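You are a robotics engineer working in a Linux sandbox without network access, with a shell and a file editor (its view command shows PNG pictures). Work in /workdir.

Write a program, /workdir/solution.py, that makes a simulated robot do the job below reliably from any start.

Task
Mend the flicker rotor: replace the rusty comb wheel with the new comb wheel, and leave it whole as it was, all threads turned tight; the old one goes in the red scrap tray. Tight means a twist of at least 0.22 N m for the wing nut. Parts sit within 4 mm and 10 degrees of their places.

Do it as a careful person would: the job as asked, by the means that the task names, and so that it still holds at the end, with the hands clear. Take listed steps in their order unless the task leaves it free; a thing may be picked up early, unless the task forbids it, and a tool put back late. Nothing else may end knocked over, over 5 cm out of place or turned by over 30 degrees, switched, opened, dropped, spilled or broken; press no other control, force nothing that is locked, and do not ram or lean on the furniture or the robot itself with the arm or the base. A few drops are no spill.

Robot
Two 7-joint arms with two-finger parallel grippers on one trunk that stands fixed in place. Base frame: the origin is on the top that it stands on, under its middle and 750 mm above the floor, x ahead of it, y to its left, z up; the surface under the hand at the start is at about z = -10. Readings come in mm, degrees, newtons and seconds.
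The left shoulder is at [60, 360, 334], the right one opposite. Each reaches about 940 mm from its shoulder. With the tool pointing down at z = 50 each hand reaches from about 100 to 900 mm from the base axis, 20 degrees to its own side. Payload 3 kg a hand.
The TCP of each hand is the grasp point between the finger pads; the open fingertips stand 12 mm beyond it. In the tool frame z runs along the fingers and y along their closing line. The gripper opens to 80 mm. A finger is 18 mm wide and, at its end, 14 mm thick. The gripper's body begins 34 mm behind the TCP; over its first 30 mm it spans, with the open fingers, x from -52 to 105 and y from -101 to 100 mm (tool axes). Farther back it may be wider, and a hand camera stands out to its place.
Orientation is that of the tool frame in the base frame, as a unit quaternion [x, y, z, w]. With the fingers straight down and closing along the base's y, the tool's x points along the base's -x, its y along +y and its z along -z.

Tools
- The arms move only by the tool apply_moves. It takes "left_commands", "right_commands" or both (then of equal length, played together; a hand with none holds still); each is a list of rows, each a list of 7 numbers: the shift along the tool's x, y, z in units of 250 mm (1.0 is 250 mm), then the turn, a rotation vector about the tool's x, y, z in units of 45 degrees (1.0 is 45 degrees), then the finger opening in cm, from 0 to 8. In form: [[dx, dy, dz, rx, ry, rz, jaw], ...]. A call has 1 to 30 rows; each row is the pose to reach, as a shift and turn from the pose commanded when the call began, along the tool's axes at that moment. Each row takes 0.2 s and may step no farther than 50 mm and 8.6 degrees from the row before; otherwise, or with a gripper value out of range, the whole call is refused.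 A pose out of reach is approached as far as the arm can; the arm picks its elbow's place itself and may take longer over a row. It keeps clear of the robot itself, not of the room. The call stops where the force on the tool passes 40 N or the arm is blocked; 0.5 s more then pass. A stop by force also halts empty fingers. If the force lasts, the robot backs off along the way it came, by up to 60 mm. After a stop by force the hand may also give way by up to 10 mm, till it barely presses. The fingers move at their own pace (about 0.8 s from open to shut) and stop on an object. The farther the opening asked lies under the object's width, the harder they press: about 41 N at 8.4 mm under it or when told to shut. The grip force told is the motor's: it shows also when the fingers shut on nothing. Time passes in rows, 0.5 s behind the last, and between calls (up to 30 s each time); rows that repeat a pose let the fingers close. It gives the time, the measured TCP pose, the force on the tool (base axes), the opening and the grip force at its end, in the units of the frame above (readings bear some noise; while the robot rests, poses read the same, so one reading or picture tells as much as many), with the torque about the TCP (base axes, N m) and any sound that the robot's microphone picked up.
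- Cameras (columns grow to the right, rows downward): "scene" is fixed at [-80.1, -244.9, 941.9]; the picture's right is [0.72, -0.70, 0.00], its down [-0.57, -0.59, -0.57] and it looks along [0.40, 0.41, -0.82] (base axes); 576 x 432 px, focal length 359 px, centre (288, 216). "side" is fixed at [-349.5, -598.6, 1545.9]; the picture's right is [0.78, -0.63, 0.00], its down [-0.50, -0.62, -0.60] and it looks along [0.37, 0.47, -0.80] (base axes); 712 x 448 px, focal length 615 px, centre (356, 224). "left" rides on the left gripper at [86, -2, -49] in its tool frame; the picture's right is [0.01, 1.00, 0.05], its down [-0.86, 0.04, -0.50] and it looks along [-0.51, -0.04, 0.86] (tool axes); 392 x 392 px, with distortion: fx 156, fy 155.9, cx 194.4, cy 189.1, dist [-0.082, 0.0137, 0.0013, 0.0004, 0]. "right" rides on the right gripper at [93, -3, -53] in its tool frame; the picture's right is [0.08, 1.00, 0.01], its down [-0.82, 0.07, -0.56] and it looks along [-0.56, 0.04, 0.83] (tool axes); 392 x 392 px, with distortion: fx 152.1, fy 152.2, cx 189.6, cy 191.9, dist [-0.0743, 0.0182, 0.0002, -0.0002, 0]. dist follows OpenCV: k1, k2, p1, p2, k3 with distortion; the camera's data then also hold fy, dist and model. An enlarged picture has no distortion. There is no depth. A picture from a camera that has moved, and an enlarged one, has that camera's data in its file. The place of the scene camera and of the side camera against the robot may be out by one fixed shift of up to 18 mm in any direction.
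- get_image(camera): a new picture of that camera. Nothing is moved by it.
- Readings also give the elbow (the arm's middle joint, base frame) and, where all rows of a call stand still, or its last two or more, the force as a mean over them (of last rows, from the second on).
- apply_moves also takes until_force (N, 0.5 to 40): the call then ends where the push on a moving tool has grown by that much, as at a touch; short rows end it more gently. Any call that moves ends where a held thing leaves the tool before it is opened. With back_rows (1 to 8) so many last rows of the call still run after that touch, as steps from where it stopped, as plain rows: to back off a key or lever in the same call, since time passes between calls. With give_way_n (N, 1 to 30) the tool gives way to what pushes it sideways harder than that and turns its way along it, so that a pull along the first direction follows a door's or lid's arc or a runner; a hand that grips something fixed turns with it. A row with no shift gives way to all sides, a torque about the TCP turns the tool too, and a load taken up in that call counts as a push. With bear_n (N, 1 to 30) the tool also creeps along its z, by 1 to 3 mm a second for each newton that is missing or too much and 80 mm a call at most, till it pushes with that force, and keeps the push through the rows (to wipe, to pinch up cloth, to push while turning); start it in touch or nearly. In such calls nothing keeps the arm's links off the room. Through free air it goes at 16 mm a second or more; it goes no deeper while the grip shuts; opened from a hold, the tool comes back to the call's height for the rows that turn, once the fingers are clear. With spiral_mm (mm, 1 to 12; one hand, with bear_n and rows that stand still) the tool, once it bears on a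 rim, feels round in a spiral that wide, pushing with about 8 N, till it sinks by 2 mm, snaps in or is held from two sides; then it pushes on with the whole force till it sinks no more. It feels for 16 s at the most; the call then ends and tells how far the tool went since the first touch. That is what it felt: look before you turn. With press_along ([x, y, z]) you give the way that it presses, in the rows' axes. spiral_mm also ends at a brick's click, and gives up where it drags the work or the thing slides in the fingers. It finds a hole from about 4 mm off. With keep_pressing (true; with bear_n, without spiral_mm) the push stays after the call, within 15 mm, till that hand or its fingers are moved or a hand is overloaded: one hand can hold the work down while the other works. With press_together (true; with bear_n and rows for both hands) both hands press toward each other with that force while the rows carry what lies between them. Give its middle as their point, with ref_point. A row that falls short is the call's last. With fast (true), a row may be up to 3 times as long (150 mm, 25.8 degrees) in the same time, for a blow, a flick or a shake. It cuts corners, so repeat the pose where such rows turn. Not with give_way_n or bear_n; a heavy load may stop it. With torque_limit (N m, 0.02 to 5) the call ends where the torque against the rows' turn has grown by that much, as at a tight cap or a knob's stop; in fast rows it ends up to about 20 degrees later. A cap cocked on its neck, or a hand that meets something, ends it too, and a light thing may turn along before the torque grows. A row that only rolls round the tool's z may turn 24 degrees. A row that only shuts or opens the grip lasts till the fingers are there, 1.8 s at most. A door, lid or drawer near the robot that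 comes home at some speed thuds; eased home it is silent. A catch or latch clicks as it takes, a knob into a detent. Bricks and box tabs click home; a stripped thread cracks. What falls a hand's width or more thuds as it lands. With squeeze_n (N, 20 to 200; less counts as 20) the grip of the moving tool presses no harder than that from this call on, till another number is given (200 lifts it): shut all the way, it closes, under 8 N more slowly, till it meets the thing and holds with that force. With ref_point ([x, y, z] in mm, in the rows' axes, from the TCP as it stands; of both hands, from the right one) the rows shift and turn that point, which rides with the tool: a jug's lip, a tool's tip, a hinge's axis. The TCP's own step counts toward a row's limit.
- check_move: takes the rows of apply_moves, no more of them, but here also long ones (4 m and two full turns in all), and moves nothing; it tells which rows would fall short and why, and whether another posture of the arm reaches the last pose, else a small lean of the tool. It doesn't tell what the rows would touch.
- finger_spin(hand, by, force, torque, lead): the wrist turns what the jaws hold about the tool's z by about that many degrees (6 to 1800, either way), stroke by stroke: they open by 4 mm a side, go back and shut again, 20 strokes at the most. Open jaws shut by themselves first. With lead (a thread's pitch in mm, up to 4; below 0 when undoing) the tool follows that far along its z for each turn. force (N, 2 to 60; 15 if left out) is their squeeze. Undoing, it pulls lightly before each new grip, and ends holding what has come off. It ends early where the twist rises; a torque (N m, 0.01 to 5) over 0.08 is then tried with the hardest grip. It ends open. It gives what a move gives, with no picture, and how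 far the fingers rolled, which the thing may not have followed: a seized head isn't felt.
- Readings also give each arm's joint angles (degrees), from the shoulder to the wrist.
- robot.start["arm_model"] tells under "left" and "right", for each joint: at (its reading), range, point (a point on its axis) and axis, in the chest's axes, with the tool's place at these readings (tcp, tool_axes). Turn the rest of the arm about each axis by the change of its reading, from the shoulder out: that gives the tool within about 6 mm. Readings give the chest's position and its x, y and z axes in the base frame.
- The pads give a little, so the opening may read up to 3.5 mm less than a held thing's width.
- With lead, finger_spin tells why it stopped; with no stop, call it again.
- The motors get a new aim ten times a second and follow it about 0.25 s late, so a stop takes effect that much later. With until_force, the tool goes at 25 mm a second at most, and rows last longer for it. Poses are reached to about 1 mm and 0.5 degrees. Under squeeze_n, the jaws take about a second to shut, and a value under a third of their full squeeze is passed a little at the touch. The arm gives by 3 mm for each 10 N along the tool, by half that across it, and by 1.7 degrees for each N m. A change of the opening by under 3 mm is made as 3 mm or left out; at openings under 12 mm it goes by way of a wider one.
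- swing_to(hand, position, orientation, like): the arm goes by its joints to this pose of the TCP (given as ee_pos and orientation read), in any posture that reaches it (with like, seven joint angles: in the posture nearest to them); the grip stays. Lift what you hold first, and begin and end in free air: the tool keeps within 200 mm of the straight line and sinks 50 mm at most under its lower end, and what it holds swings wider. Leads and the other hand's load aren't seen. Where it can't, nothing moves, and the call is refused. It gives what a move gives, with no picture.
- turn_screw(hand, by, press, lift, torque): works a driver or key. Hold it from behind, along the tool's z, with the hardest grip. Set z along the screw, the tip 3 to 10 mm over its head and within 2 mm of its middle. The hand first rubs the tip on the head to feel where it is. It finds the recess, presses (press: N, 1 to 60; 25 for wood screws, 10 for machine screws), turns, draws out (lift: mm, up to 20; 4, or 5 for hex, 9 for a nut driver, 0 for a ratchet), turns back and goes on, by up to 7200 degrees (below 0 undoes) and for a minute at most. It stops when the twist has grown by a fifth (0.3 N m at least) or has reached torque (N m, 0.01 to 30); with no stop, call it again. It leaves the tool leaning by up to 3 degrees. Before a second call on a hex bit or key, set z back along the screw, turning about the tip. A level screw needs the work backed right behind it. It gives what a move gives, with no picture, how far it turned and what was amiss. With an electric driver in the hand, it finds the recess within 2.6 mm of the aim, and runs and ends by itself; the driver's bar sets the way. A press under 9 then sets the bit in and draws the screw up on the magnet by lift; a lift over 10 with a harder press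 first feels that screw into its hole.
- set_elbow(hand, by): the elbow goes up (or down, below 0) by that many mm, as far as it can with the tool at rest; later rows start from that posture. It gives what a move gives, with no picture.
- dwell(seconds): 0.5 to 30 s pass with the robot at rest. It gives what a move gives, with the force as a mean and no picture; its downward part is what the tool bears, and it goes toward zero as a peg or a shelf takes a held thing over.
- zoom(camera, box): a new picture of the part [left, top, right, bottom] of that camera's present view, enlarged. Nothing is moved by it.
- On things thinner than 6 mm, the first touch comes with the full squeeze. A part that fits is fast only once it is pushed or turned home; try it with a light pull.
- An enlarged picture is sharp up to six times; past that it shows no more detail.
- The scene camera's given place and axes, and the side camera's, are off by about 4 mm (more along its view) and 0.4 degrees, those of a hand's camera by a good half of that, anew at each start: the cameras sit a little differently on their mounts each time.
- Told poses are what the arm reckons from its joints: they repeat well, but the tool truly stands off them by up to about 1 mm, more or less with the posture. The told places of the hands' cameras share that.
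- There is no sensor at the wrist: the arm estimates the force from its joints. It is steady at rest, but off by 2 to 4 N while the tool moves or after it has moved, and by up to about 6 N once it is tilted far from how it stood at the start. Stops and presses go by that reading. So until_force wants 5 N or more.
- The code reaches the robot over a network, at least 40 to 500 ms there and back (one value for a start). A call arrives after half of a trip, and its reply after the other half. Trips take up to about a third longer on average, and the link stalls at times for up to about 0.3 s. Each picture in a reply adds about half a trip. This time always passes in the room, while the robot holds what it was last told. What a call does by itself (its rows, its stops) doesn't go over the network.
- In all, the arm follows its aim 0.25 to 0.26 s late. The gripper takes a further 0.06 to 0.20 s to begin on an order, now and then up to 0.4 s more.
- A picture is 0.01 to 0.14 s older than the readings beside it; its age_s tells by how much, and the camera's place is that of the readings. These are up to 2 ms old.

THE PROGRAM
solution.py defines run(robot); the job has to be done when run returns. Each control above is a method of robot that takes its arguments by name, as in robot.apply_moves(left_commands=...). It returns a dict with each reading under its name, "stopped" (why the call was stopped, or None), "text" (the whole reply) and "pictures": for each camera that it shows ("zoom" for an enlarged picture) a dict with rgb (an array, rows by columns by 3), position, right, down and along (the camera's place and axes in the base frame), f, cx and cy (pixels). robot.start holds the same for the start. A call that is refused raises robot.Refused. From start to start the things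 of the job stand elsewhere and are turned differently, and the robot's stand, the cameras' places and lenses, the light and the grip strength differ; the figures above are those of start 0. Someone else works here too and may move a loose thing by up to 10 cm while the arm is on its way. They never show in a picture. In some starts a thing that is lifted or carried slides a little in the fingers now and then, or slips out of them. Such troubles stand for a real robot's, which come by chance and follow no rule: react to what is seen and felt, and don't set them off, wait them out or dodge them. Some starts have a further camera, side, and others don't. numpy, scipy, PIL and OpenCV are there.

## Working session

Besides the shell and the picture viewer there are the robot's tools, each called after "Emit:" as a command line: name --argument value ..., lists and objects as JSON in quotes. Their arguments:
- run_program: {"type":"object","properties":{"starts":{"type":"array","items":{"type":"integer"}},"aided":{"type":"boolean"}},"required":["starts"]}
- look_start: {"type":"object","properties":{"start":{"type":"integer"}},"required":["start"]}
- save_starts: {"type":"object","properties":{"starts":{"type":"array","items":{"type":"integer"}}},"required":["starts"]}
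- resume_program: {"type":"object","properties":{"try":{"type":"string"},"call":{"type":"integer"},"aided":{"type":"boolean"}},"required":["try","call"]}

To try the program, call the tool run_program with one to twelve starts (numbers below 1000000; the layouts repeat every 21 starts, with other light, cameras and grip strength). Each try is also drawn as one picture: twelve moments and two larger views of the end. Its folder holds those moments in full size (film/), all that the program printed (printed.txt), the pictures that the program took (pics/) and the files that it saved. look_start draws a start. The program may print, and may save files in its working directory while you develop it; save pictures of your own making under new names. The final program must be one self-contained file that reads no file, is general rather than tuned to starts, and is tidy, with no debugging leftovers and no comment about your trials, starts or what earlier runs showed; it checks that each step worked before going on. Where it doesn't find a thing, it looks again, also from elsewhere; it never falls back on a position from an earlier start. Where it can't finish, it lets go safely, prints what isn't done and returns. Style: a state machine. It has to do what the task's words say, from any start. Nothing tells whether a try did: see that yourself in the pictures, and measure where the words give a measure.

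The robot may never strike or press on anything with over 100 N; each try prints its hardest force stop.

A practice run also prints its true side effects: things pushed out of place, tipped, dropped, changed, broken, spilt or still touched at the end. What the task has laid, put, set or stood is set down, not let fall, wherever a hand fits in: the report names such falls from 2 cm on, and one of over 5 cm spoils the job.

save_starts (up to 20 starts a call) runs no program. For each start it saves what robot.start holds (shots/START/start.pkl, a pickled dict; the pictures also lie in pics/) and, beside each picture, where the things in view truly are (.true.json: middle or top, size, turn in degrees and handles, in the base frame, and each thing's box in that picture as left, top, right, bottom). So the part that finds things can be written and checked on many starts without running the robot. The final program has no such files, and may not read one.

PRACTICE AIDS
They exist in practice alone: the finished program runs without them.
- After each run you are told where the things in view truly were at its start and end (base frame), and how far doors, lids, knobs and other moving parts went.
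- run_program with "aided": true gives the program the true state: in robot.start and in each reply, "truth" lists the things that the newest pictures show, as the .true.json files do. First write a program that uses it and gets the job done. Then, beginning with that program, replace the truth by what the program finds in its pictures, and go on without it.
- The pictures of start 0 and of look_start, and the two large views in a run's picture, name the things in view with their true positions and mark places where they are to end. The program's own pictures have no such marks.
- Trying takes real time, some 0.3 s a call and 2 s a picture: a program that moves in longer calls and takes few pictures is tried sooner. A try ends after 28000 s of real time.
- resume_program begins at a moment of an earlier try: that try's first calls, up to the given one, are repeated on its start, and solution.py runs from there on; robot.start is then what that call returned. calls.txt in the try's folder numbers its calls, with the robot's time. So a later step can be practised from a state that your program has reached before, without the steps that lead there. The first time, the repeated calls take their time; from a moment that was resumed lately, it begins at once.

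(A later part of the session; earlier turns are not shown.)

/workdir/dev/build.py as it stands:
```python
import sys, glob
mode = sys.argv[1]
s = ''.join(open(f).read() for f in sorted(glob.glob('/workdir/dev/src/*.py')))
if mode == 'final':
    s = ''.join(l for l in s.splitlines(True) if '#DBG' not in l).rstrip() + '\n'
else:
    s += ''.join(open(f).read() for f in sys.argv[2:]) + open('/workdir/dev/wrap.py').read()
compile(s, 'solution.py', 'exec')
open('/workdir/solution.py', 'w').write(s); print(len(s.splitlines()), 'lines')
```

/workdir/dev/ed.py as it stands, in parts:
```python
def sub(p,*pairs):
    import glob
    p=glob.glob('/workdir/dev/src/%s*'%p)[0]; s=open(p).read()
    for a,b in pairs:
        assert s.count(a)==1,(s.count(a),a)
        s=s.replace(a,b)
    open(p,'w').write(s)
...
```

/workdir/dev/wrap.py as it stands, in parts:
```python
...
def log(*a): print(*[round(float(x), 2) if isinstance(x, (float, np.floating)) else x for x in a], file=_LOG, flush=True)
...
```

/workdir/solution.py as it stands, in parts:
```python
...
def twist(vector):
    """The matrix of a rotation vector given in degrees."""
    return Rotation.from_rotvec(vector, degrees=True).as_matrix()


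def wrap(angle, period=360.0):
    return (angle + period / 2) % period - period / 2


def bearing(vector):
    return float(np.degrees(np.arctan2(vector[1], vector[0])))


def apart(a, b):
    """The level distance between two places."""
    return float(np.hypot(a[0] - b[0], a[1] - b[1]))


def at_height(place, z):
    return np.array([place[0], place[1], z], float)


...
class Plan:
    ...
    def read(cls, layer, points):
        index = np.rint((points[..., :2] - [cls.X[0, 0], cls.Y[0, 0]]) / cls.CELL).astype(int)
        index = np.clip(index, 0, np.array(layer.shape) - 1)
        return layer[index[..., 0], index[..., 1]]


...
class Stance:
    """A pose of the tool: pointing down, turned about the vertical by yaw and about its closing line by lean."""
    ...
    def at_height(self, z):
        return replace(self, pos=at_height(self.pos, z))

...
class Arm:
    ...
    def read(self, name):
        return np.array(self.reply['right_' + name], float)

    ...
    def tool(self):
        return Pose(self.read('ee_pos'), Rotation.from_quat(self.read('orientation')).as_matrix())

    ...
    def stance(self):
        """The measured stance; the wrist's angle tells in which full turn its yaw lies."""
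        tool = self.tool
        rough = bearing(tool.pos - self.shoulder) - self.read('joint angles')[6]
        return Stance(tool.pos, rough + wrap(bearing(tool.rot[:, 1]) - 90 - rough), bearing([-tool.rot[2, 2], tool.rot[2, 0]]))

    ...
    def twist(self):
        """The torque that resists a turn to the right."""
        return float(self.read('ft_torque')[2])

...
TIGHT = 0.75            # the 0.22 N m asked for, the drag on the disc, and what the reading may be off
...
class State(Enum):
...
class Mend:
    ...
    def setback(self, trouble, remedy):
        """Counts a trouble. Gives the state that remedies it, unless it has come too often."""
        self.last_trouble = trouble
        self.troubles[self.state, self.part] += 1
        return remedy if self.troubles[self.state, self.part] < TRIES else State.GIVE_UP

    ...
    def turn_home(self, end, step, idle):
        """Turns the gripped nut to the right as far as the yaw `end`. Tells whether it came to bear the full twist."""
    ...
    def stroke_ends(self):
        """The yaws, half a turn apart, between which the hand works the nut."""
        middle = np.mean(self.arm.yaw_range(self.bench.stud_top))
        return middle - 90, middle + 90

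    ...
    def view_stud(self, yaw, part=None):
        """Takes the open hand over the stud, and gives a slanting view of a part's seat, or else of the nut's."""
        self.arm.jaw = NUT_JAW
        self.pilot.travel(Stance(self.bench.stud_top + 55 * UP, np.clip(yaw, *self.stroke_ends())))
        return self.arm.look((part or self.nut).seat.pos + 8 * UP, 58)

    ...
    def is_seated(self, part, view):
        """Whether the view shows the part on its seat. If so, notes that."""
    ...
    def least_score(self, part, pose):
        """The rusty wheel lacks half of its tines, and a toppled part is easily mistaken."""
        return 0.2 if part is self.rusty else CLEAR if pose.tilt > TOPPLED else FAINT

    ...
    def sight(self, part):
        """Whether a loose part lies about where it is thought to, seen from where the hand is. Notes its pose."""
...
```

```bash
cd /workdir && sed -n 1330,1719p solution.py
```

```text
            view = self.pilot.view_of(place, 160, 290, yaws)
            for pose, close in self.suspects(part, view, place) if view else []:
                if self.examine(part, pose, close):
                    return State.DECIDE
        raise Trouble(f'the {part.name} is not to be found')

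    def pick_up(self):
        """Takes up a loose part, after a last look from just above it."""
        part, pilot = self.part, self.pilot
        for _ in range(4):
            stance, lean = self.grip_for(part, self.holds_for(part))
            pilot.travel(pilot.hover(stance))
            if not self.sight(part):
                return self.setback(f'the {part.name} is not where it was', State.SEARCH)
            aimed = min(grips(part, lean), key=lambda other: sum(stance.off(other)))
            if max(stance.off(aimed)) < 8:
                self.arm.go(pilot.hover(aimed).raised(-10))
                self.reach_down(aimed)
                self.shut_on(part)
                self.take(part, part.gripped_pose)
                self.draw_off()
                return State.DECIDE if part.hold is Hold.PROPER else self.setback(f'the {part.name} lies badly', State.PARK)
        raise Trouble(f'the {part.name} does not stay in its place')

    def put_on(self):
        """Threads the held part on the shaft, as it is seen to lie in the fingers."""
        part, arm, pilot = self.part, self.arm, self.pilot
        for _ in range(3):
            stance = pilot.choose(self.seatings(part), part.jaw, drop=SLIDE)
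            if not stance:
                self.regrips[part] += 1
                return self.setback('the shaft is out of reach with this grip', State.PARK)
            pilot.travel(pilot.hover(stance))
            self.measure_grasp()
            aimed = min(self.seatings(part), key=lambda other: abs(other.yaw - stance.yaw))
            if max(stance.off(aimed)) < 5:
                break
        clear = self.bench.stud_top[2] - part.seat.pos[2]
        arm.go(aimed.raised(clear + 10), 10)
        arm.go(aimed.raised(clear + 5), 5)
        if part.kind is NUT:
            arm.feel(aimed)
            if arm.stance.pos[2] > aimed.pos[2] + clear - 3:
                arm.wriggle(3)
            self.start_nut()
        else:
            lack = max(0.0, 2 - pilot.headroom(aimed, part.jaw))
            self.thread_on(aimed.raised(lack + 1.5), 1.5 if lack > 2 else 5)
        self.let_go(part.seat.pos)
        if not self.is_seated(part, arm.look(part.seat.pos + 8 * UP, 58)):
            raise Trouble(f'the {part.name} has not gone home')
        self.bench.stack.append(part)
        return State.DECIDE

    def tighten(self):
        """Runs the nut down by half turns, the last ones slowly, until it bears the full twist."""
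        arm, (end, start) = self.arm, self.stroke_ends()
        self.part, idle = self.nut, []
        grip = self.reach_for_nut(start - 45)
        seated = gripping(NUT, self.nut.seat, 0, 0).pos[2]
        for _ in range(24):
            idle.append(arm.twist)
            self.shut_on(self.nut)
            grip = Stance(at_height(grip.pos, max(seated - 1.2, grip.pos[2] + (end - grip.yaw) * PITCH / 360)), end)
            self.tight = self.turn_home(end, 15 if grip.pos[2] > seated + 0.3 else 3, np.median(idle))
            if self.tight:
                break
            grip = self.swing_back(grip, arm.stance.yaw + 180)
        arm.set_jaw(NUT_JAW)
        arm.go(self.pilot.hover(arm.stance).raised(15))
        return State.DECIDE if self.tight else self.setback('the nut does not get tight', State.TIGHTEN)

    def inspect(self):
        """Checks the rotor and the tray, and lifts the hand clear."""
        bench, self.part = self.bench, self.nut
        view = self.view_stud(self.arm.stance.yaw)
        nut = self.nut_on_stud(view)
        crowns = sightings([view], CROWN, variants(bench.crown, (-5, 0, 5)), 3, 1)
        if not nut or not any(score > FAINT for score, _ in crowns):
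            raise Trouble('the rotor does not look whole')
        if nut.pos[2] > self.nut.seat.pos[2] + 2.5:
            self.tight = False
            return self.setback('the nut jams short of its seat', State.UNSCREW)
        self.part = self.rusty
        self.look_for_tray()
        self.scrapped = self.sight(self.rusty) and bench.tray.holds(self.rusty.pose.pos, 30)
        if not self.scrapped:
            return self.setback('the rusty wheel is not in the tray', State.SEARCH)
        self.arm.go(self.arm.stance.at_height(CLEAR_HEIGHT))
        print('The rotor is mended and the rusty wheel lies in the scrap tray.')
        return State.DONE

    def recover(self):
        """Gets the hand clear after a trouble, and takes stock of the part that it was dealing with."""
        if self.bench is None:
            return State.MAKE_ROOM
        arm, pilot, bench, part = self.arm, self.pilot, self.bench, self.part
        if pilot.held and self.has_hold_of(part) and not arm.feel(pilot.hover(arm.stance), shift=5, force=25):
            return State.DECIDE
        arm.set_jaw(max(arm.width, part.jaw))
        if pilot.held:
            part.pose, pilot.held = upright(bench.ground(arm.stance.pos), 0, part.seat.scale), None
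        arm.feel(pilot.hover(arm.stance), shift=5, force=25)
        if part in bench.stack[:-1] + bench.loose:
            return State.DECIDE
        seated = any(self.is_seated(part, self.view_stud(yaw, part)) for yaw in (arm.stance.yaw, np.mean(self.stroke_ends())))
        if part in bench.stack:
            bench.stack.remove(part)
        (bench.stack if seated else bench.loose).append(part)
        return State.DECIDE if seated else State.SEARCH

    def give_up(self):
        """Sets down what the hand holds, lifts the hand clear, and tells what is left to do."""
        arm, failing = self.arm, suppress(*self.failures)
        with failing:
            if self.pilot and self.pilot.held:
                self.park()
        with failing:
            if self.pilot and self.pilot.held:
                arm.feel(arm.stance.at_height(self.bench.table.z))
        with failing:
            arm.set_jaw(max(arm.width, NUT_JAW))
            arm.feel(arm.stance.at_height(CLEAR_HEIGHT), shift=5, force=25)
        steps = {'scrapping the rusty wheel': self.scrapped,
                 'rebuilding the rotor with the new wheel': self.bench and self.bench.stack == self.goal,
                 'tightening the wing nut': self.tight}
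        print(f'Giving up: {self.last_trouble}. Not done:', ', '.join(s for s in steps if not steps[s]) or 'the last check')
        return State.DONE

    # ------------------------------------------------------------ gripping and setting down

    def has_hold_of(self, part):
        """Whether the fingers stand as far apart as the part is wide."""
        if part.hold is Hold.PROPER:
            return abs(self.arm.width + 1 - part.width) < 3.5
        return self.arm.width > EMPTY_BELOW

    def held_pose(self):
        return self.arm.tool.carry(self.pilot.grasp)

    def grip_for(self, part, holds):
        """The stance and lean for the first of the holds, each with its leans, that is to be had."""
        for hold, leans in holds.items():
            part.hold = hold
            for lean in leans:
                stance = self.pilot.choose(grips(part, lean), part.jaw, but=part, drop=4 if part.toppled else 2)
                if stance:
                    self.arm.jaw = part.jaw
                    return stance, lean
        raise Trouble(f'the {part.name} is out of reach')

    def holds_for(self, part):
        """The holds and leans for a loose part. Where a lean has been of no use, the next one comes first."""
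        if part.toppled:
            hold, leans = Hold.RIGHTING, (0,)
        elif part is self.rusty:
            hold, leans = Hold.PROPER, (36, 48, 20, 0, -15)
        else:
            hold, leans = Hold.PROPER, [lean for lean in LEANS if self.fits_on(part, lean)]
        return {hold: np.roll(leans, -self.regrips[part]), Hold.ANYHOW: ALL_LEANS, Hold.RAKING: ALL_LEANS}

    def fits_on(self, part, lean):
        """Whether a hand that leans so can bring the part near enough to its seat."""
        stances = [gripping(part.kind, part.seat, yaw, lean) for yaw in YAWS[::3]]
        return max(self.pilot.headroom(stance, part.jaw) for stance in stances) > -SLIDE

    def reach_down(self, stance):
        """Lowers the open fingers round a part. If they just touch what it stands on, they come up a little."""
        if self.arm.land(stance):
            if self.arm.stance.pos[2] > stance.pos[2] + (3 if self.part.hold is Hold.PROPER else 8):
                self.arm.missed.append(self.pilot.hover(stance))
                raise Trouble('the fingers came down on something')
            self.arm.go(self.arm.stance.raised(1))

    def shut_on(self, part):
        self.arm.set_jaw(SHUT)
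        if not self.has_hold_of(part):
            self.arm.set_jaw(SHUT)
        if not self.has_hold_of(part):
            raise Trouble(f'the fingers have not got the {part.name}')

    def take(self, part, pose):
        """Notes that the fingers hold the part, which has this pose."""
        (self.bench.stack if part in self.bench.stack else self.bench.loose).remove(part)
        self.pilot.held, self.pilot.grasp = part, self.arm.tool.relative(pose)

    def draw_off(self):
        """Lifts the held part straight up, without forcing it."""
        if self.arm.feel(self.pilot.hover(self.arm.stance), shift=5, force=28):
            raise Trouble(f'the {self.part.name} sticks')

    def let_go(self, place):
        """Opens and lifts the hand off the held part, which is thought to settle upright at the place."""
        part, self.pilot.held = self.part, None
        jaw, part.pose = part.jaw, upright(place, self.held_pose().yaw, part.seat.scale)
        self.arm.set_jaw(jaw)
        self.arm.go(self.pilot.hover(self.arm.stance).raised(10), 15)

    def set_down(self, stance, leeway):
        """Lowers the held part until it rests, and lets go unless that is more than `leeway` too high."""
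        lack = max(0.0, -self.pilot.headroom(stance, self.part.jaw))
        self.arm.go(self.pilot.hover(stance).raised(-8))
        self.arm.land(stance.raised(lack), 0 if lack > 3 else 10)
        if self.arm.stance.pos[2] > stance.pos[2] + lack + leeway:
            self.arm.go(self.pilot.hover(stance))
            return False
        self.bench.loose.append(self.part)
        self.let_go(self.bench.ground(self.held_pose().pos))
        return True

    # ------------------------------------------------------------ work on the shaft

    def next_on(self):
        """The part that goes on the shaft next; None while the rusty wheel is on it, or when it is full."""
        missing = self.goal[len(self.bench.stack):]
        return missing[0] if missing and self.rusty not in self.bench.stack else None

    def seatings(self, part):
        """The stances in which the held part would be on its seat."""
        grasp, yaws = self.pilot.grasp, YAWS
        if part.kind is WHEEL:
            askew = setting(grasp, part.seat.pos, 0).pose.carry(grasp).yaw - self.bench.shaft_yaw
            yaws = np.arange(-90, 361, 90) - wrap(askew, 90)
        elif part.kind is NUT:
            yaws = self.stroke_ends()[1] - np.array([0, 20, 40])
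        return [setting(grasp, part.seat.pos, yaw) for yaw in yaws]

    def thread_on(self, depth, beyond):
        """Lowers the held part at least to this stance. Where it lands on an edge, it is tried a little aside."""
        arm, aim = self.arm, depth
        for aside in [np.zeros(3), *circle(1.1, 0, 6)[:, :3], np.zeros(3)]:
            arm.feel(aim.raised(-beyond), force=8)
            if arm.stance.pos[2] < depth.pos[2]:
                return
            aim = replace(depth, pos=depth.pos + aside)
            arm.go(aim.at_height(arm.stance.pos[2] + 1.5))
        raise Trouble(f'the {self.part.name} does not go on')

    def start_nut(self):
        """Turns the nut half round on the stud while bearing on it, and checks that the thread has caught."""
        arm = self.arm
        here = arm.stance
        offset = (here.pos - self.nut.seat.pos) * [1, 1, 0]
        for first in (0, 90):
            angles = -(first + np.arange(7.5, 91, 7.5))
            level = at_height(self.nut.seat.pos, arm.stance.pos[2])
            arm.bear([Stance(level + turn('z', a) @ offset, here.yaw + a, here.lean) for a in angles])
        if not arm.feel(arm.stance.raised(7), shift=1, force=7):
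            raise Trouble('the thread has not caught')

    def turn_home(self, end, step, idle):
        """Turns the gripped nut to the right as far as the yaw `end`. Tells whether it came to bear the full twist."""
        arm = self.arm
        for _ in range(8):
            rest = arm.stance.yaw - end
            if rest > 3 and not arm.screw(-min(rest, 30 * step), step, torque_limit=SNUG):
                for _ in range(25):
                    arm.screw(-1)
                    if arm.twist - idle > TIGHT:
                        return True
        return False

    def stroke_ends(self):
        """The yaws, half a turn apart, between which the hand works the nut."""
        middle = np.mean(self.arm.yaw_range(self.bench.stud_top))
        return middle - 90, middle + 90

    def reach_for_nut(self, near_yaw):
        """Sees how the nut stands on the stud, and brings the open fingers down beside its boss."""
        pose = self.nut_on_stud(self.view_stud(near_yaw)) or self.nut_on_stud(self.view_stud(np.mean(self.stroke_ends())))
        if not pose:
            raise Trouble('the nut is not to be seen on the stud')
        grip = gripping(NUT, self.nut.seat, near_yaw + wrap(pose.yaw - near_yaw, 180), 0)
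        grip = grip.raised(pose.pos[2] - self.nut.seat.pos[2])
        self.arm.go(grip.at_height(self.bench.stud_top[2] + 40))
        self.reach_down(grip)
        return grip

    def swing_back(self, grip, yaw):
        """Opens, and rolls the hand round the nut to a new grip."""
        self.arm.set_jaw(NUT_JAW)
        if not self.arm.screw(yaw - grip.yaw):
            raise Trouble('the hand cannot turn round the nut')
        grip = replace(grip, yaw=yaw)
        self.arm.go(grip)
        return grip

    # ------------------------------------------------------------ looking

    def view_stud(self, yaw, part=None):
        """Takes the open hand over the stud, and gives a slanting view of a part's seat, or else of the nut's."""
        self.arm.jaw = NUT_JAW
        self.pilot.travel(Stance(self.bench.stud_top + 55 * UP, np.clip(yaw, *self.stroke_ends())))
        return self.arm.look((part or self.nut).seat.pos + 8 * UP, 58)

    def nut_on_stud(self, view):
        """The nut's pose on the stud, or None."""
        seat = self.nut.seat
        found = [item for lift in (0, 3, 6) for item in
                 sightings([view], NUT.shape, variants(replace(seat, pos=seat.pos + lift * UP), range(0, 180, 6)), 4, 1)]
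        score, pose = max(found, key=lambda item: item[0], default=(0, None))
        return on_axis(view, pose, seat) if score > FAINT else None

    def is_seated(self, part, view):
        """Whether the view shows the part on its seat. If so, notes that."""
        if part.kind is NUT:
            seated = bool(self.nut_on_stud(view))
        else:
            found = sightings([view], part.kind.shape, variants(part.seat, (-4, 0, 4)), 3, 1)
            seated = any(score > self.least_score(part, pose) and apart(pose.pos, part.seat.pos) < 2.5 for score, pose in found)
        if seated:
            part.pose = part.seat
        return seated

    def least_score(self, part, pose):
        """The rusty wheel lacks half of its tines, and a toppled part is easily mistaken."""
        return 0.2 if part is self.rusty else CLEAR if pose.tilt > TOPPLED else FAINT

    def suspects(self, part, view, place):
        """What looks like the part in a wide view and in a closer one, as pairs of pose and close view."""
        kind, scale, found = part.kind, part.seat.scale, []
        rough = resting(view, kind, place, scale, 190, 4)
        if apart(place, part.seat.pos) < 150:
            rough += [item for spot, radius in self.bench.ledges() for item in resting(view, kind, spot, scale, radius, 2)]
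        for score, pose in sorted(rough, key=lambda item: -item[0]):
            if (score > 0.15 and len(found) < 4 and not self.is_another(part, pose)
                    and all(np.linalg.norm(pose.pos - other.pos) > 20 for _, other, _ in found)):
                close = self.arm.look(pose.pos, kind.radius + 25)
                found += [(*item, close) for item in resting(close, kind, kind.spot(pose), scale, 15, 2)[:1]]
        return [item[1:] for item in sorted(found, key=lambda item: -item[0]) if item[0] > self.least_score(part, item[1])]

    def examine(self, part, pose, close):
        """Views a suspect from two more sides. If it is the part, notes how it lies."""
        kind = part.kind
        views = [close, *filter(None, (self.pilot.view_of(pose.pos, kind.radius + 30, 180, yaws, (-10, 50, 15))
                                       for yaws in (YAWS[:12], YAWS[15:])))]
        pose = triangulate(views, kind, pose)
        scores = [view.score(kind.shape, pose) for view in views]
        if np.mean(sorted(scores)[-2:]) < self.least_score(part, pose) + 0.08 or self.is_another(part, pose):
            return False
        if kind is WHEEL:
            pose = with_bore(close, pose)
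            if (redness(views, pose, []) > self.rust) != (part is self.rusty):
                return False
        ground = self.bench.ground(pose.pos)
        part.pose = upright(ground, pose.yaw, pose.scale) if pose.tilt < 4 and pose.pos[2] < ground[2] + 2 else pose
        return True

    def is_another(self, part, pose):
        """Whether some other part is known to be at this pose."""
        others = [other for other in self.bench.stack + self.bench.loose if other is not part]
        return any(np.linalg.norm(pose.pos - other.pose.pos) < 11 for other in others)

    def sight(self, part):
        """Whether a loose part lies about where it is thought to, seen from where the hand is. Notes its pose."""
        kind, last = part.kind, part.pose
        view = self.arm.look(last.pos, 62)
        found = sightings([view], kind.shape, [last], 20, 1)
        to_beat = max((score for score, _ in found), default=0) + 0.05
        found += [item for item in resting(view, kind, kind.spot(last), last.scale, 20, 2) if item[0] > to_beat]
        for score, pose in sorted(found, key=lambda item: -item[0])[:4]:
            if score > self.least_score(part, pose) + 0.08 and not self.is_another(part, pose):
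                part.pose = with_bore(view, pose) if kind is WHEEL else pose
                return True
        return False

    def measure_grasp(self):
        """Sees how the held part lies in the fingers now."""
        expected = self.held_pose()
        score, pose = in_fingers(self.arm.look(expected.pos + 6 * UP, 58), self.part.kind, expected)
        if score < FAINT:
            raise Trouble(f'the {self.part.name} is not to be seen in the fingers')
        self.pilot.grasp = self.arm.tool.relative(pose)

    def look_for_tray(self):
        """Sees where the tray stands now."""
        bench, pilot = self.bench, self.pilot
        for distance in (290, 380):
            view = pilot.view_of(bench.tray.pose.pos, 240, distance)
            if not view:
                continue
            tray, share = bench.table.find_tray([view], bench.tray.half, pilot.held and self.held_pose())
            if share > 0.45:
                bench.tray = tray
                return
        raise Trouble('the scrap tray is not to be seen')


def run(robot):
    Mend(robot).run()
```

```bash
cd /workdir && for p in 20_vision:206 30_arm:67 40_bench:188 40_bench:231 50_mend:207 50_mend:343 50_mend:551; do f=${p%%:*}; n=${p##*:}; echo "--- $p"; sed -n "${n}p" dev/src/$f.py; done; cat dev/ed.py; awk 'length>125{print FNR": "length}' solution.py
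```

```text
--- 20_vision:206
            step = -np.linalg.solve(slope.T * weight @ slope + np.diag(prior), slope.T @ (weight * miss) + prior * state[free])
--- 30_arm:67
        return Stance(tool.pos, rough + wrap(bearing(tool.rot[:, 1]) - 90 - rough), bearing([-tool.rot[2, 2], tool.rot[2, 0]]))
--- 40_bench:188
        return stance.at_height(max(stance.pos[2] + 15, self.bench.stud_top[2] + 36 if on_shaft else self.bench.table.z + 66))
--- 40_bench:231
    A toppled part is taken with the fingers right down on the ground; to be righted, so that the hand can lean toward its foot.
--- 50_mend:207
                    return State.DECIDE if self.sight(part) else self.setback(f'the {part.name} does not stand', State.SEARCH)
--- 50_mend:343
        seated = any(self.is_seated(part, self.view_stud(yaw, part)) for yaw in (arm.stance.yaw, np.mean(self.stroke_ends())))
--- 50_mend:551
            seated = any(score > self.least_score(part, pose) and apart(pose.pos, part.seat.pos) < 2.5 for score, pose in found)
def sub(p,*pairs):
    import glob
    p=glob.glob('/workdir/dev/src/%s*'%p)[0]; s=open(p).read()
    for a,b in pairs:
        assert s.count(a)==1,(s.count(a),a)
        s=s.replace(a,b)
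    open(p,'w').write(s)
def fn(p,name,new):
    """replaces a whole def"""
    import glob,re
    p=glob.glob('/workdir/dev/src/%s*'%p)[0]; L=open(p).read().split('\n')
    i=[k for k,l in enumerate(L) if re.match(r'\s*def %s\('%name,l)]; assert len(i)>=1,name; i=i[0]
    ind=len(L[i])-len(L[i].lstrip()); j=i+1
    while j<len(L) and (not L[j].strip() or len(L[j])-len(L[j].lstrip())>ind): j+=1
    while not L[j-1].strip(): j-=1
    if not new: j+=1
    open(p,'w').write('\n'.join(L[:i]+(new.strip('\n').split('\n') if new else [])+L[j:]))
412: 127
713: 127
1036: 126
1079: 128
1302: 126
1435: 126
1639: 128
```

```bash
cd /workdir/dev && python3 - <<'EOF'
from ed import *
sub('20',("""            step = -np.linalg.solve(slope.T * weight @ slope + np.diag(prior), slope.T @ (weight * miss) + prior * state[free])
""","""            pull = slope.T @ (weight * miss) + prior * state[free]
            step = -np.linalg.solve(slope.T * weight @ slope + np.diag(prior), pull)
"""))
sub('30',("""        return Stance(tool.pos, rough + wrap(bearing(tool.rot[:, 1]) - 90 - rough), bearing([-tool.rot[2, 2], tool.rot[2, 0]]))
""","""        yaw = rough + wrap(bearing(tool.rot[:, 1]) - 90 - rough)
        return Stance(tool.pos, yaw, bearing([-tool.rot[2, 2], tool.rot[2, 0]]))
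"""))
sub('40',("""        return stance.at_height(max(stance.pos[2] + 15, self.bench.stud_top[2] + 36 if on_shaft else self.bench.table.z + 66))
""","""        least = self.bench.stud_top[2] + 36 if on_shaft else self.bench.table.z + 66
        return stance.at_height(max(stance.pos[2] + 15, least))
"""),("""    A toppled part is taken with the fingers right down on the ground; to be righted, so that the hand can lean toward its foot.
""","""    A toppled part is taken with the fingers right down on the ground;
    if it is to be righted, so that the hand can lean toward its foot.
"""))
sub('50',("""                    return State.DECIDE if self.sight(part) else self.setback(f'the {part.name} does not stand', State.SEARCH)
""","""                    stands = self.sight(part)
                    return State.DECIDE if stands else self.setback(f'the {part.name} does not stand', State.SEARCH)
"""),("""        seated = any(self.is_seated(part, self.view_stud(yaw, part)) for yaw in (arm.stance.yaw, np.mean(self.stroke_ends())))
""","""        yaws = arm.stance.yaw, np.mean(self.stroke_ends())
        seated = any(self.is_seated(part, self.view_stud(yaw, part)) for yaw in yaws)
"""),("""            seated = any(score > self.least_score(part, pose) and apart(pose.pos, part.seat.pos) < 2.5 for score, pose in found)
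""","""            seated = any(score > self.least_score(part, pose) and apart(pose.pos, part.seat.pos) < 2.5
                         for score, pose in found)
"""))
EOF
cd /workdir && python3 dev/build.py final && python3 -c "import ast;ast.parse(open('solution.py').read())" && wc -l solution.py && awk 'length>125{print FNR": "length}' solution.py; grep -n "DBG\|truth\|open(" solution.py
```

```text
1726 lines
1726 solution.py
```

Emit:
run_program --starts '[45]'

```text
start 45: the program ran to its end; ended at 793 s after 451 calls; force stops 0; side effects: none; picture: runs/045_start45/film.png
truly, at the start (base frame, mm): comb wheel middle [227.0, 55.0, 54.0], turned -95.0 degrees; comb wheel middle [186.0, 197.0, -2.0], turned 11.0 degrees; brass spacer middle [227.0, 55.0, 94.0], turned -95.0 degrees; comb wheel middle [227.0, 55.0, 107.0], turned -95.0 degrees; end disc middle [227.0, 55.0, 117.0], turned -95.0 degrees; wing nut middle [227.0, 55.0, 131.0], turned -95.0 degrees; rusty comb wheel middle [227.0, 55.0, 81.0], turned -95.0 degrees; red scrap tray inside top [294.0, -257.0, -6.0], turned -82.0 degrees; leaflet middle [527.0, 88.0, 126.0], turned -95.0 degrees; flicker case middle [526.0, 518.0, 89.0], turned -59.0 degrees
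truly, at the end (base frame, mm): comb wheel middle [227.0, 55.0, 54.0], turned -96.0 degrees; comb wheel middle [227.0, 55.0, 81.0], turned 83.0 degrees; brass spacer middle [227.0, 54.0, 94.0], turned -102.0 degrees; comb wheel middle [227.0, 55.0, 107.0], turned -101.0 degrees; end disc middle [226.0, 55.0, 117.0], turned -110.0 degrees; wing nut middle [227.0, 55.0, 130.0], turned 49.0 degrees; rusty comb wheel middle [296.0, -256.0, 2.0], turned -140.0 degrees; red scrap tray inside top [294.0, -257.0, -6.0], turned -82.0 degrees; red scrap tray middle [294.0, -257.0, 4.0], turned -82.0 degrees
The rotor is mended and the rusty wheel lies in the scrap tray.
```

View /workdir/runs/045_start45/film.png

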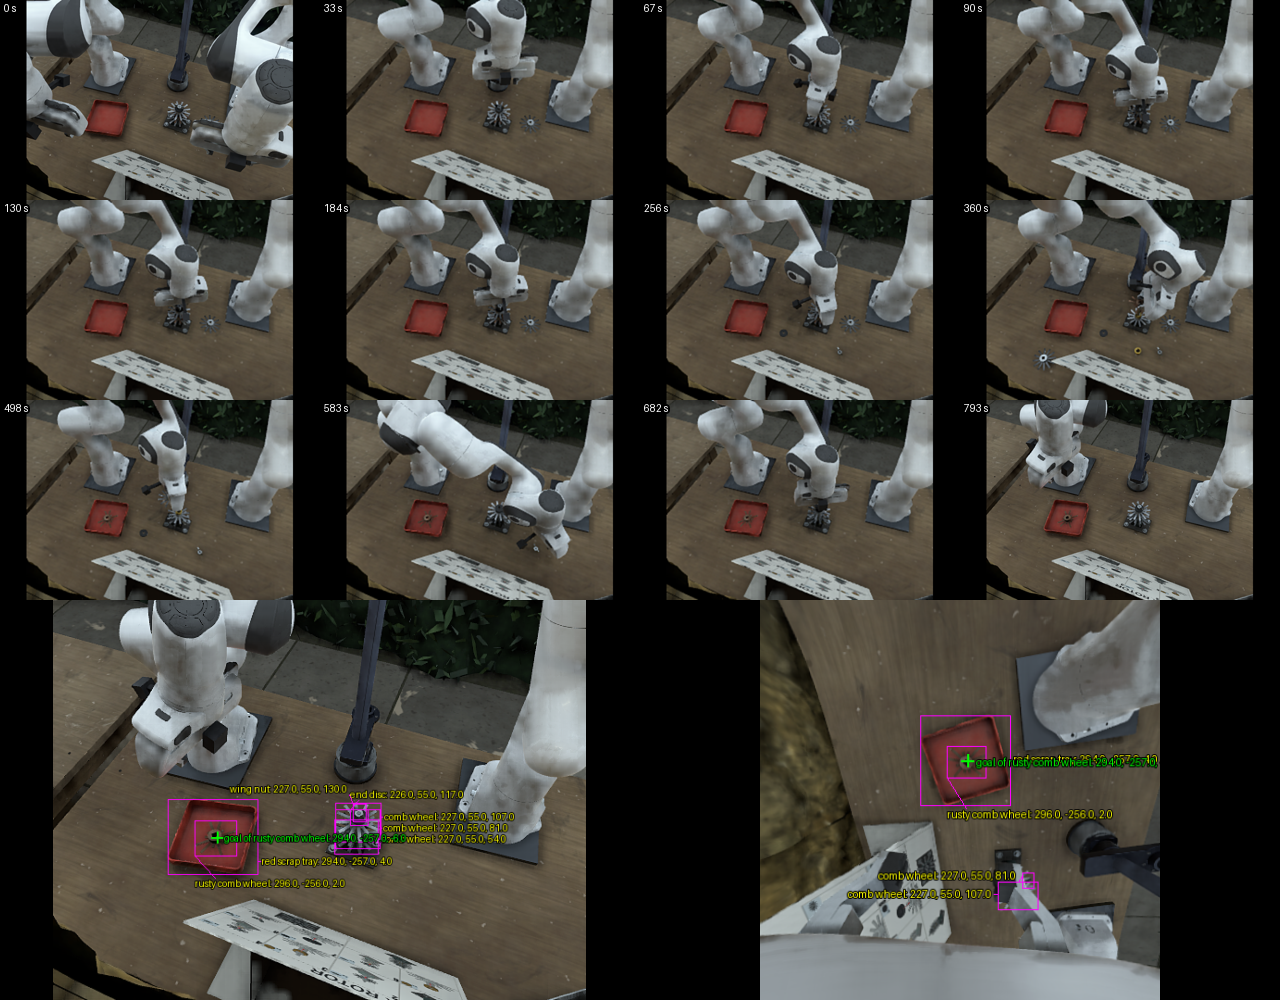

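```bash
cd /workdir && md5sum solution.py && ls runs | tail -3 && ls runs/045_start45 && tail -30 runs/045_start45/calls.txt | cut -c1-260
```

```text
4a48534f812f247ec68d9252c09628c8  solution.py
044_start16
044_start42
045_start45
calls.txt
film
film.png
pics
printed.txt
solution.py
422 728.5 s apply_moves
423 735.5 s apply_moves
424 742.4 s apply_moves
425 744.3 s apply_moves
426 746.9 s apply_moves
427 748.0 s apply_moves
428 749.7 s apply_moves
429 756.7 s apply_moves
430 765.2 s apply_moves
431 766.6 s apply_moves
432 769.4 s apply_moves
433 770.4 s apply_moves
434 772.2 s apply_moves
435 774.0 s apply_moves
436 775.1 s apply_moves
437 776.1 s apply_moves
438 777.2 s apply_moves
439 778.3 s apply_moves
440 779.8 s apply_moves
441 781.0 s apply_moves
442 781.6 s check_move
443 782.7 s apply_moves
444 783.1 s zoom
445 784.1 s check_move
446 784.6 s check_move
447 785.9 s apply_moves
448 789.8 s apply_moves
449 790.2 s zoom
450 790.8 s zoom
451 793.0 s apply_moves
```

```bash
cd /workdir/dev && grep -n "tight\b\|TIGHT\|last_trouble" src/50_mend.py | cut -c1-200; sed -n 52,80p src/50_mend.py | cut -c1-200; grep -n -A16 "def turn_home" src/50_mend.py | cut -c1-200
```

```text
11:TIGHT = 0.75            # the 0.22 N m asked for, the drag on the disc, and what the reading may be off
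29:    TIGHTEN = auto()
49:        self.scrapped = self.tight = False
50:        self.troubles, self.regrips, self.last_trouble = Counter(), Counter(), None
68:        self.last_trouble = trouble
156:        return State.INSPECT if self.tight else State.TIGHTEN
301:            self.tight = self.turn_home(end, 15 if grip.pos[2] > seated + 0.3 else 3, np.median(idle))
302:            if self.tight:
308:        return State.DECIDE if self.tight else self.setback('the nut does not get tight', State.TIGHTEN)
320:            self.tight = False
365:                 'tightening the wing nut': self.tight}
366:        print(f'Giving up: {self.last_trouble}. Not done:', ', '.join(s for s in steps if not steps[s]) or 'the last check')
500:                    if arm.twist - idle > TIGHT:
    def run(self):
        steps = 0
        while self.state is not State.DONE:
            steps += 1
            if steps > MOST_STEPS:
                self.state = State.GIVE_UP
            log('STATE', self.state.name, self.part and self.part.name)  #DBG
            try:
                self.state = getattr(self, self.state.name.lower())()
            except self.failures as trouble:
                if isinstance(trouble, (ValueError, IndexError)) and not isinstance(trouble, self.robot.Refused): log(_tb.format_exc()); print('BUG', end=' ')  #DBG
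                self.state = self.setback(trouble, State.RECOVER)

    def setback(self, trouble, remedy):
        """Counts a trouble. Gives the state that remedies it, unless it has come too often."""
        log('TROUBLE', self.state.name, trouble); print(self.state.name, self.part and self.part.name, ':', str(trouble)[:60])  #DBG
        self.last_trouble = trouble
        self.troubles[self.state, self.part] += 1
        return remedy if self.troubles[self.state, self.part] < TRIES else State.GIVE_UP

    # ------------------------------------------------------------ states

    def make_room(self):
        """Lifts the right hand and puts the left arm aside."""
        self.arm.go(self.arm.stance.at_height(max(360, self.arm.stance.pos[2])))
        park_left_arm(self.robot)
        return State.SURVEY

    def survey(self):
492:    def turn_home(self, end, step, idle):
493-        """Turns the gripped nut to the right as far as the yaw `end`. Tells whether it came to bear the full twist."""
494-        arm = self.arm
495-        for _ in range(8):
496-            rest = arm.stance.yaw - end
497-            if rest > 3 and not arm.screw(-min(rest, 30 * step), step, torque_limit=SNUG):
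498-                for _ in range(25):
499-                    arm.screw(-1)
500-                    if arm.twist - idle > TIGHT:
501-                        return True
502-        return False
503-
504-    def stroke_ends(self):
505-        """The yaws, half a turn apart, between which the hand works the nut."""
506-        middle = np.mean(self.arm.yaw_range(self.bench.stud_top))
507-        return middle - 90, middle + 90
508-
```

```bash
cd /workdir/dev && python3 - <<'EOF'
from ed import *
sub('50',
("""        self.scrapped = self.tight = False
        self.troubles, self.regrips, self.last_trouble = Counter(), Counter(), None
""","""        self.scrapped = False
        self.nut_twist = 0.0    # with which the nut has been tightened
        self.troubles, self.regrips = Counter(), Counter()

    @property
    def tight(self):
        return self.nut_twist > TIGHT
"""),
("""        \"\"\"Counts a trouble. Gives the state that remedies it, unless it has come too often.\"\"\"
        log('TROUBLE', self.state.name, trouble); print(self.state.name, self.part and self.part.name, ':', str(trouble)[:60])  #DBG
        self.last_trouble = trouble
""","""        \"\"\"Reports and counts a trouble. Gives the state that remedies it, unless it has come too often.\"\"\"
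        log('TROUBLE', self.state.name, trouble)  #DBG
        print(f'Setback in step {self.state.name} with the {self.part.name if self.part else "rotor"}: {trouble}.')
"""),
("self.tight = self.turn_home(","self.nut_twist = self.turn_home("),
("            self.tight = False\n","            self.nut_twist = 0.0\n"),
("""        print(f'Giving up: {self.last_trouble}. Not done:', ', '.join(s for s in steps if not steps[s]) or 'the last check')
""","""        print('Giving up. Not done:', ', '.join(step for step in steps if not steps[step]) or 'the last check')
"""),
("Tells whether it came to bear the full twist.","Gives the twist if it got tight, else 0."),
("""                    if arm.twist - idle > TIGHT:
                        return True
        return False
""","""                    if arm.twist - idle > TIGHT:
                        return arm.twist - idle
        return 0.0
"""),
("""        print('The rotor is mended and the rusty wheel lies in the scrap tray.')
""","""        print(f'The rotor is mended, its nut tightened with {self.nut_twist:.2f} N m; the rusty wheel is in the tray.')
"""))
EOF
cd /workdir && python3 dev/build.py final && python3 -c "import solution" && grep -n "last_trouble\|self.tight =" solution.py; awk 'length>125{print FNR": "length}' solution.py; diff runs/045_start45/solution.py solution.py; rm -rf __pycache__
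```

```text
1731 lines
1156,1157c1156,1162
<         self.scrapped = self.tight = False
<         self.troubles, self.regrips, self.last_trouble = Counter(), Counter(), None
---
>         self.scrapped = False
>         self.nut_twist = 0.0    # with which the nut has been tightened
>         self.troubles, self.regrips = Counter(), Counter()
> 
>     @property
>     def tight(self):
>         return self.nut_twist > TIGHT
1171,1172c1176,1177
<         """Counts a trouble. Gives the state that remedies it, unless it has come too often."""
<         self.last_trouble = trouble
---
>         """Reports and counts a trouble. Gives the state that remedies it, unless it has come too often."""
>         print(f'Setback in step {self.state.name} with the {self.part.name if self.part else "rotor"}: {trouble}.')
1399c1404
<             self.tight = self.turn_home(end, 15 if grip.pos[2] > seated + 0.3 else 3, np.median(idle))
---
>             self.nut_twist = self.turn_home(end, 15 if grip.pos[2] > seated + 0.3 else 3, np.median(idle))
1416c1421
<             self.tight = False
---
>             self.nut_twist = 0.0
1424c1429
<         print('The rotor is mended and the rusty wheel lies in the scrap tray.')
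---
>         print(f'The rotor is mended, its nut tightened with {self.nut_twist:.2f} N m; the rusty wheel is in the tray.')
1462c1467
<         print(f'Giving up: {self.last_trouble}. Not done:', ', '.join(s for s in steps if not steps[s]) or 'the last check')
---
>         print('Giving up. Not done:', ', '.join(step for step in steps if not steps[step]) or 'the last check')
1587c1592
<         """Turns the gripped nut to the right as far as the yaw `end`. Tells whether it came to bear the full twist."""
---
>         """Turns the gripped nut to the right as far as the yaw `end`. Gives the twist if it got tight, else 0."""
1595,1596c1600,1601
<                         return True
<         return False
---
>                         return arm.twist - idle
>         return 0.0
```

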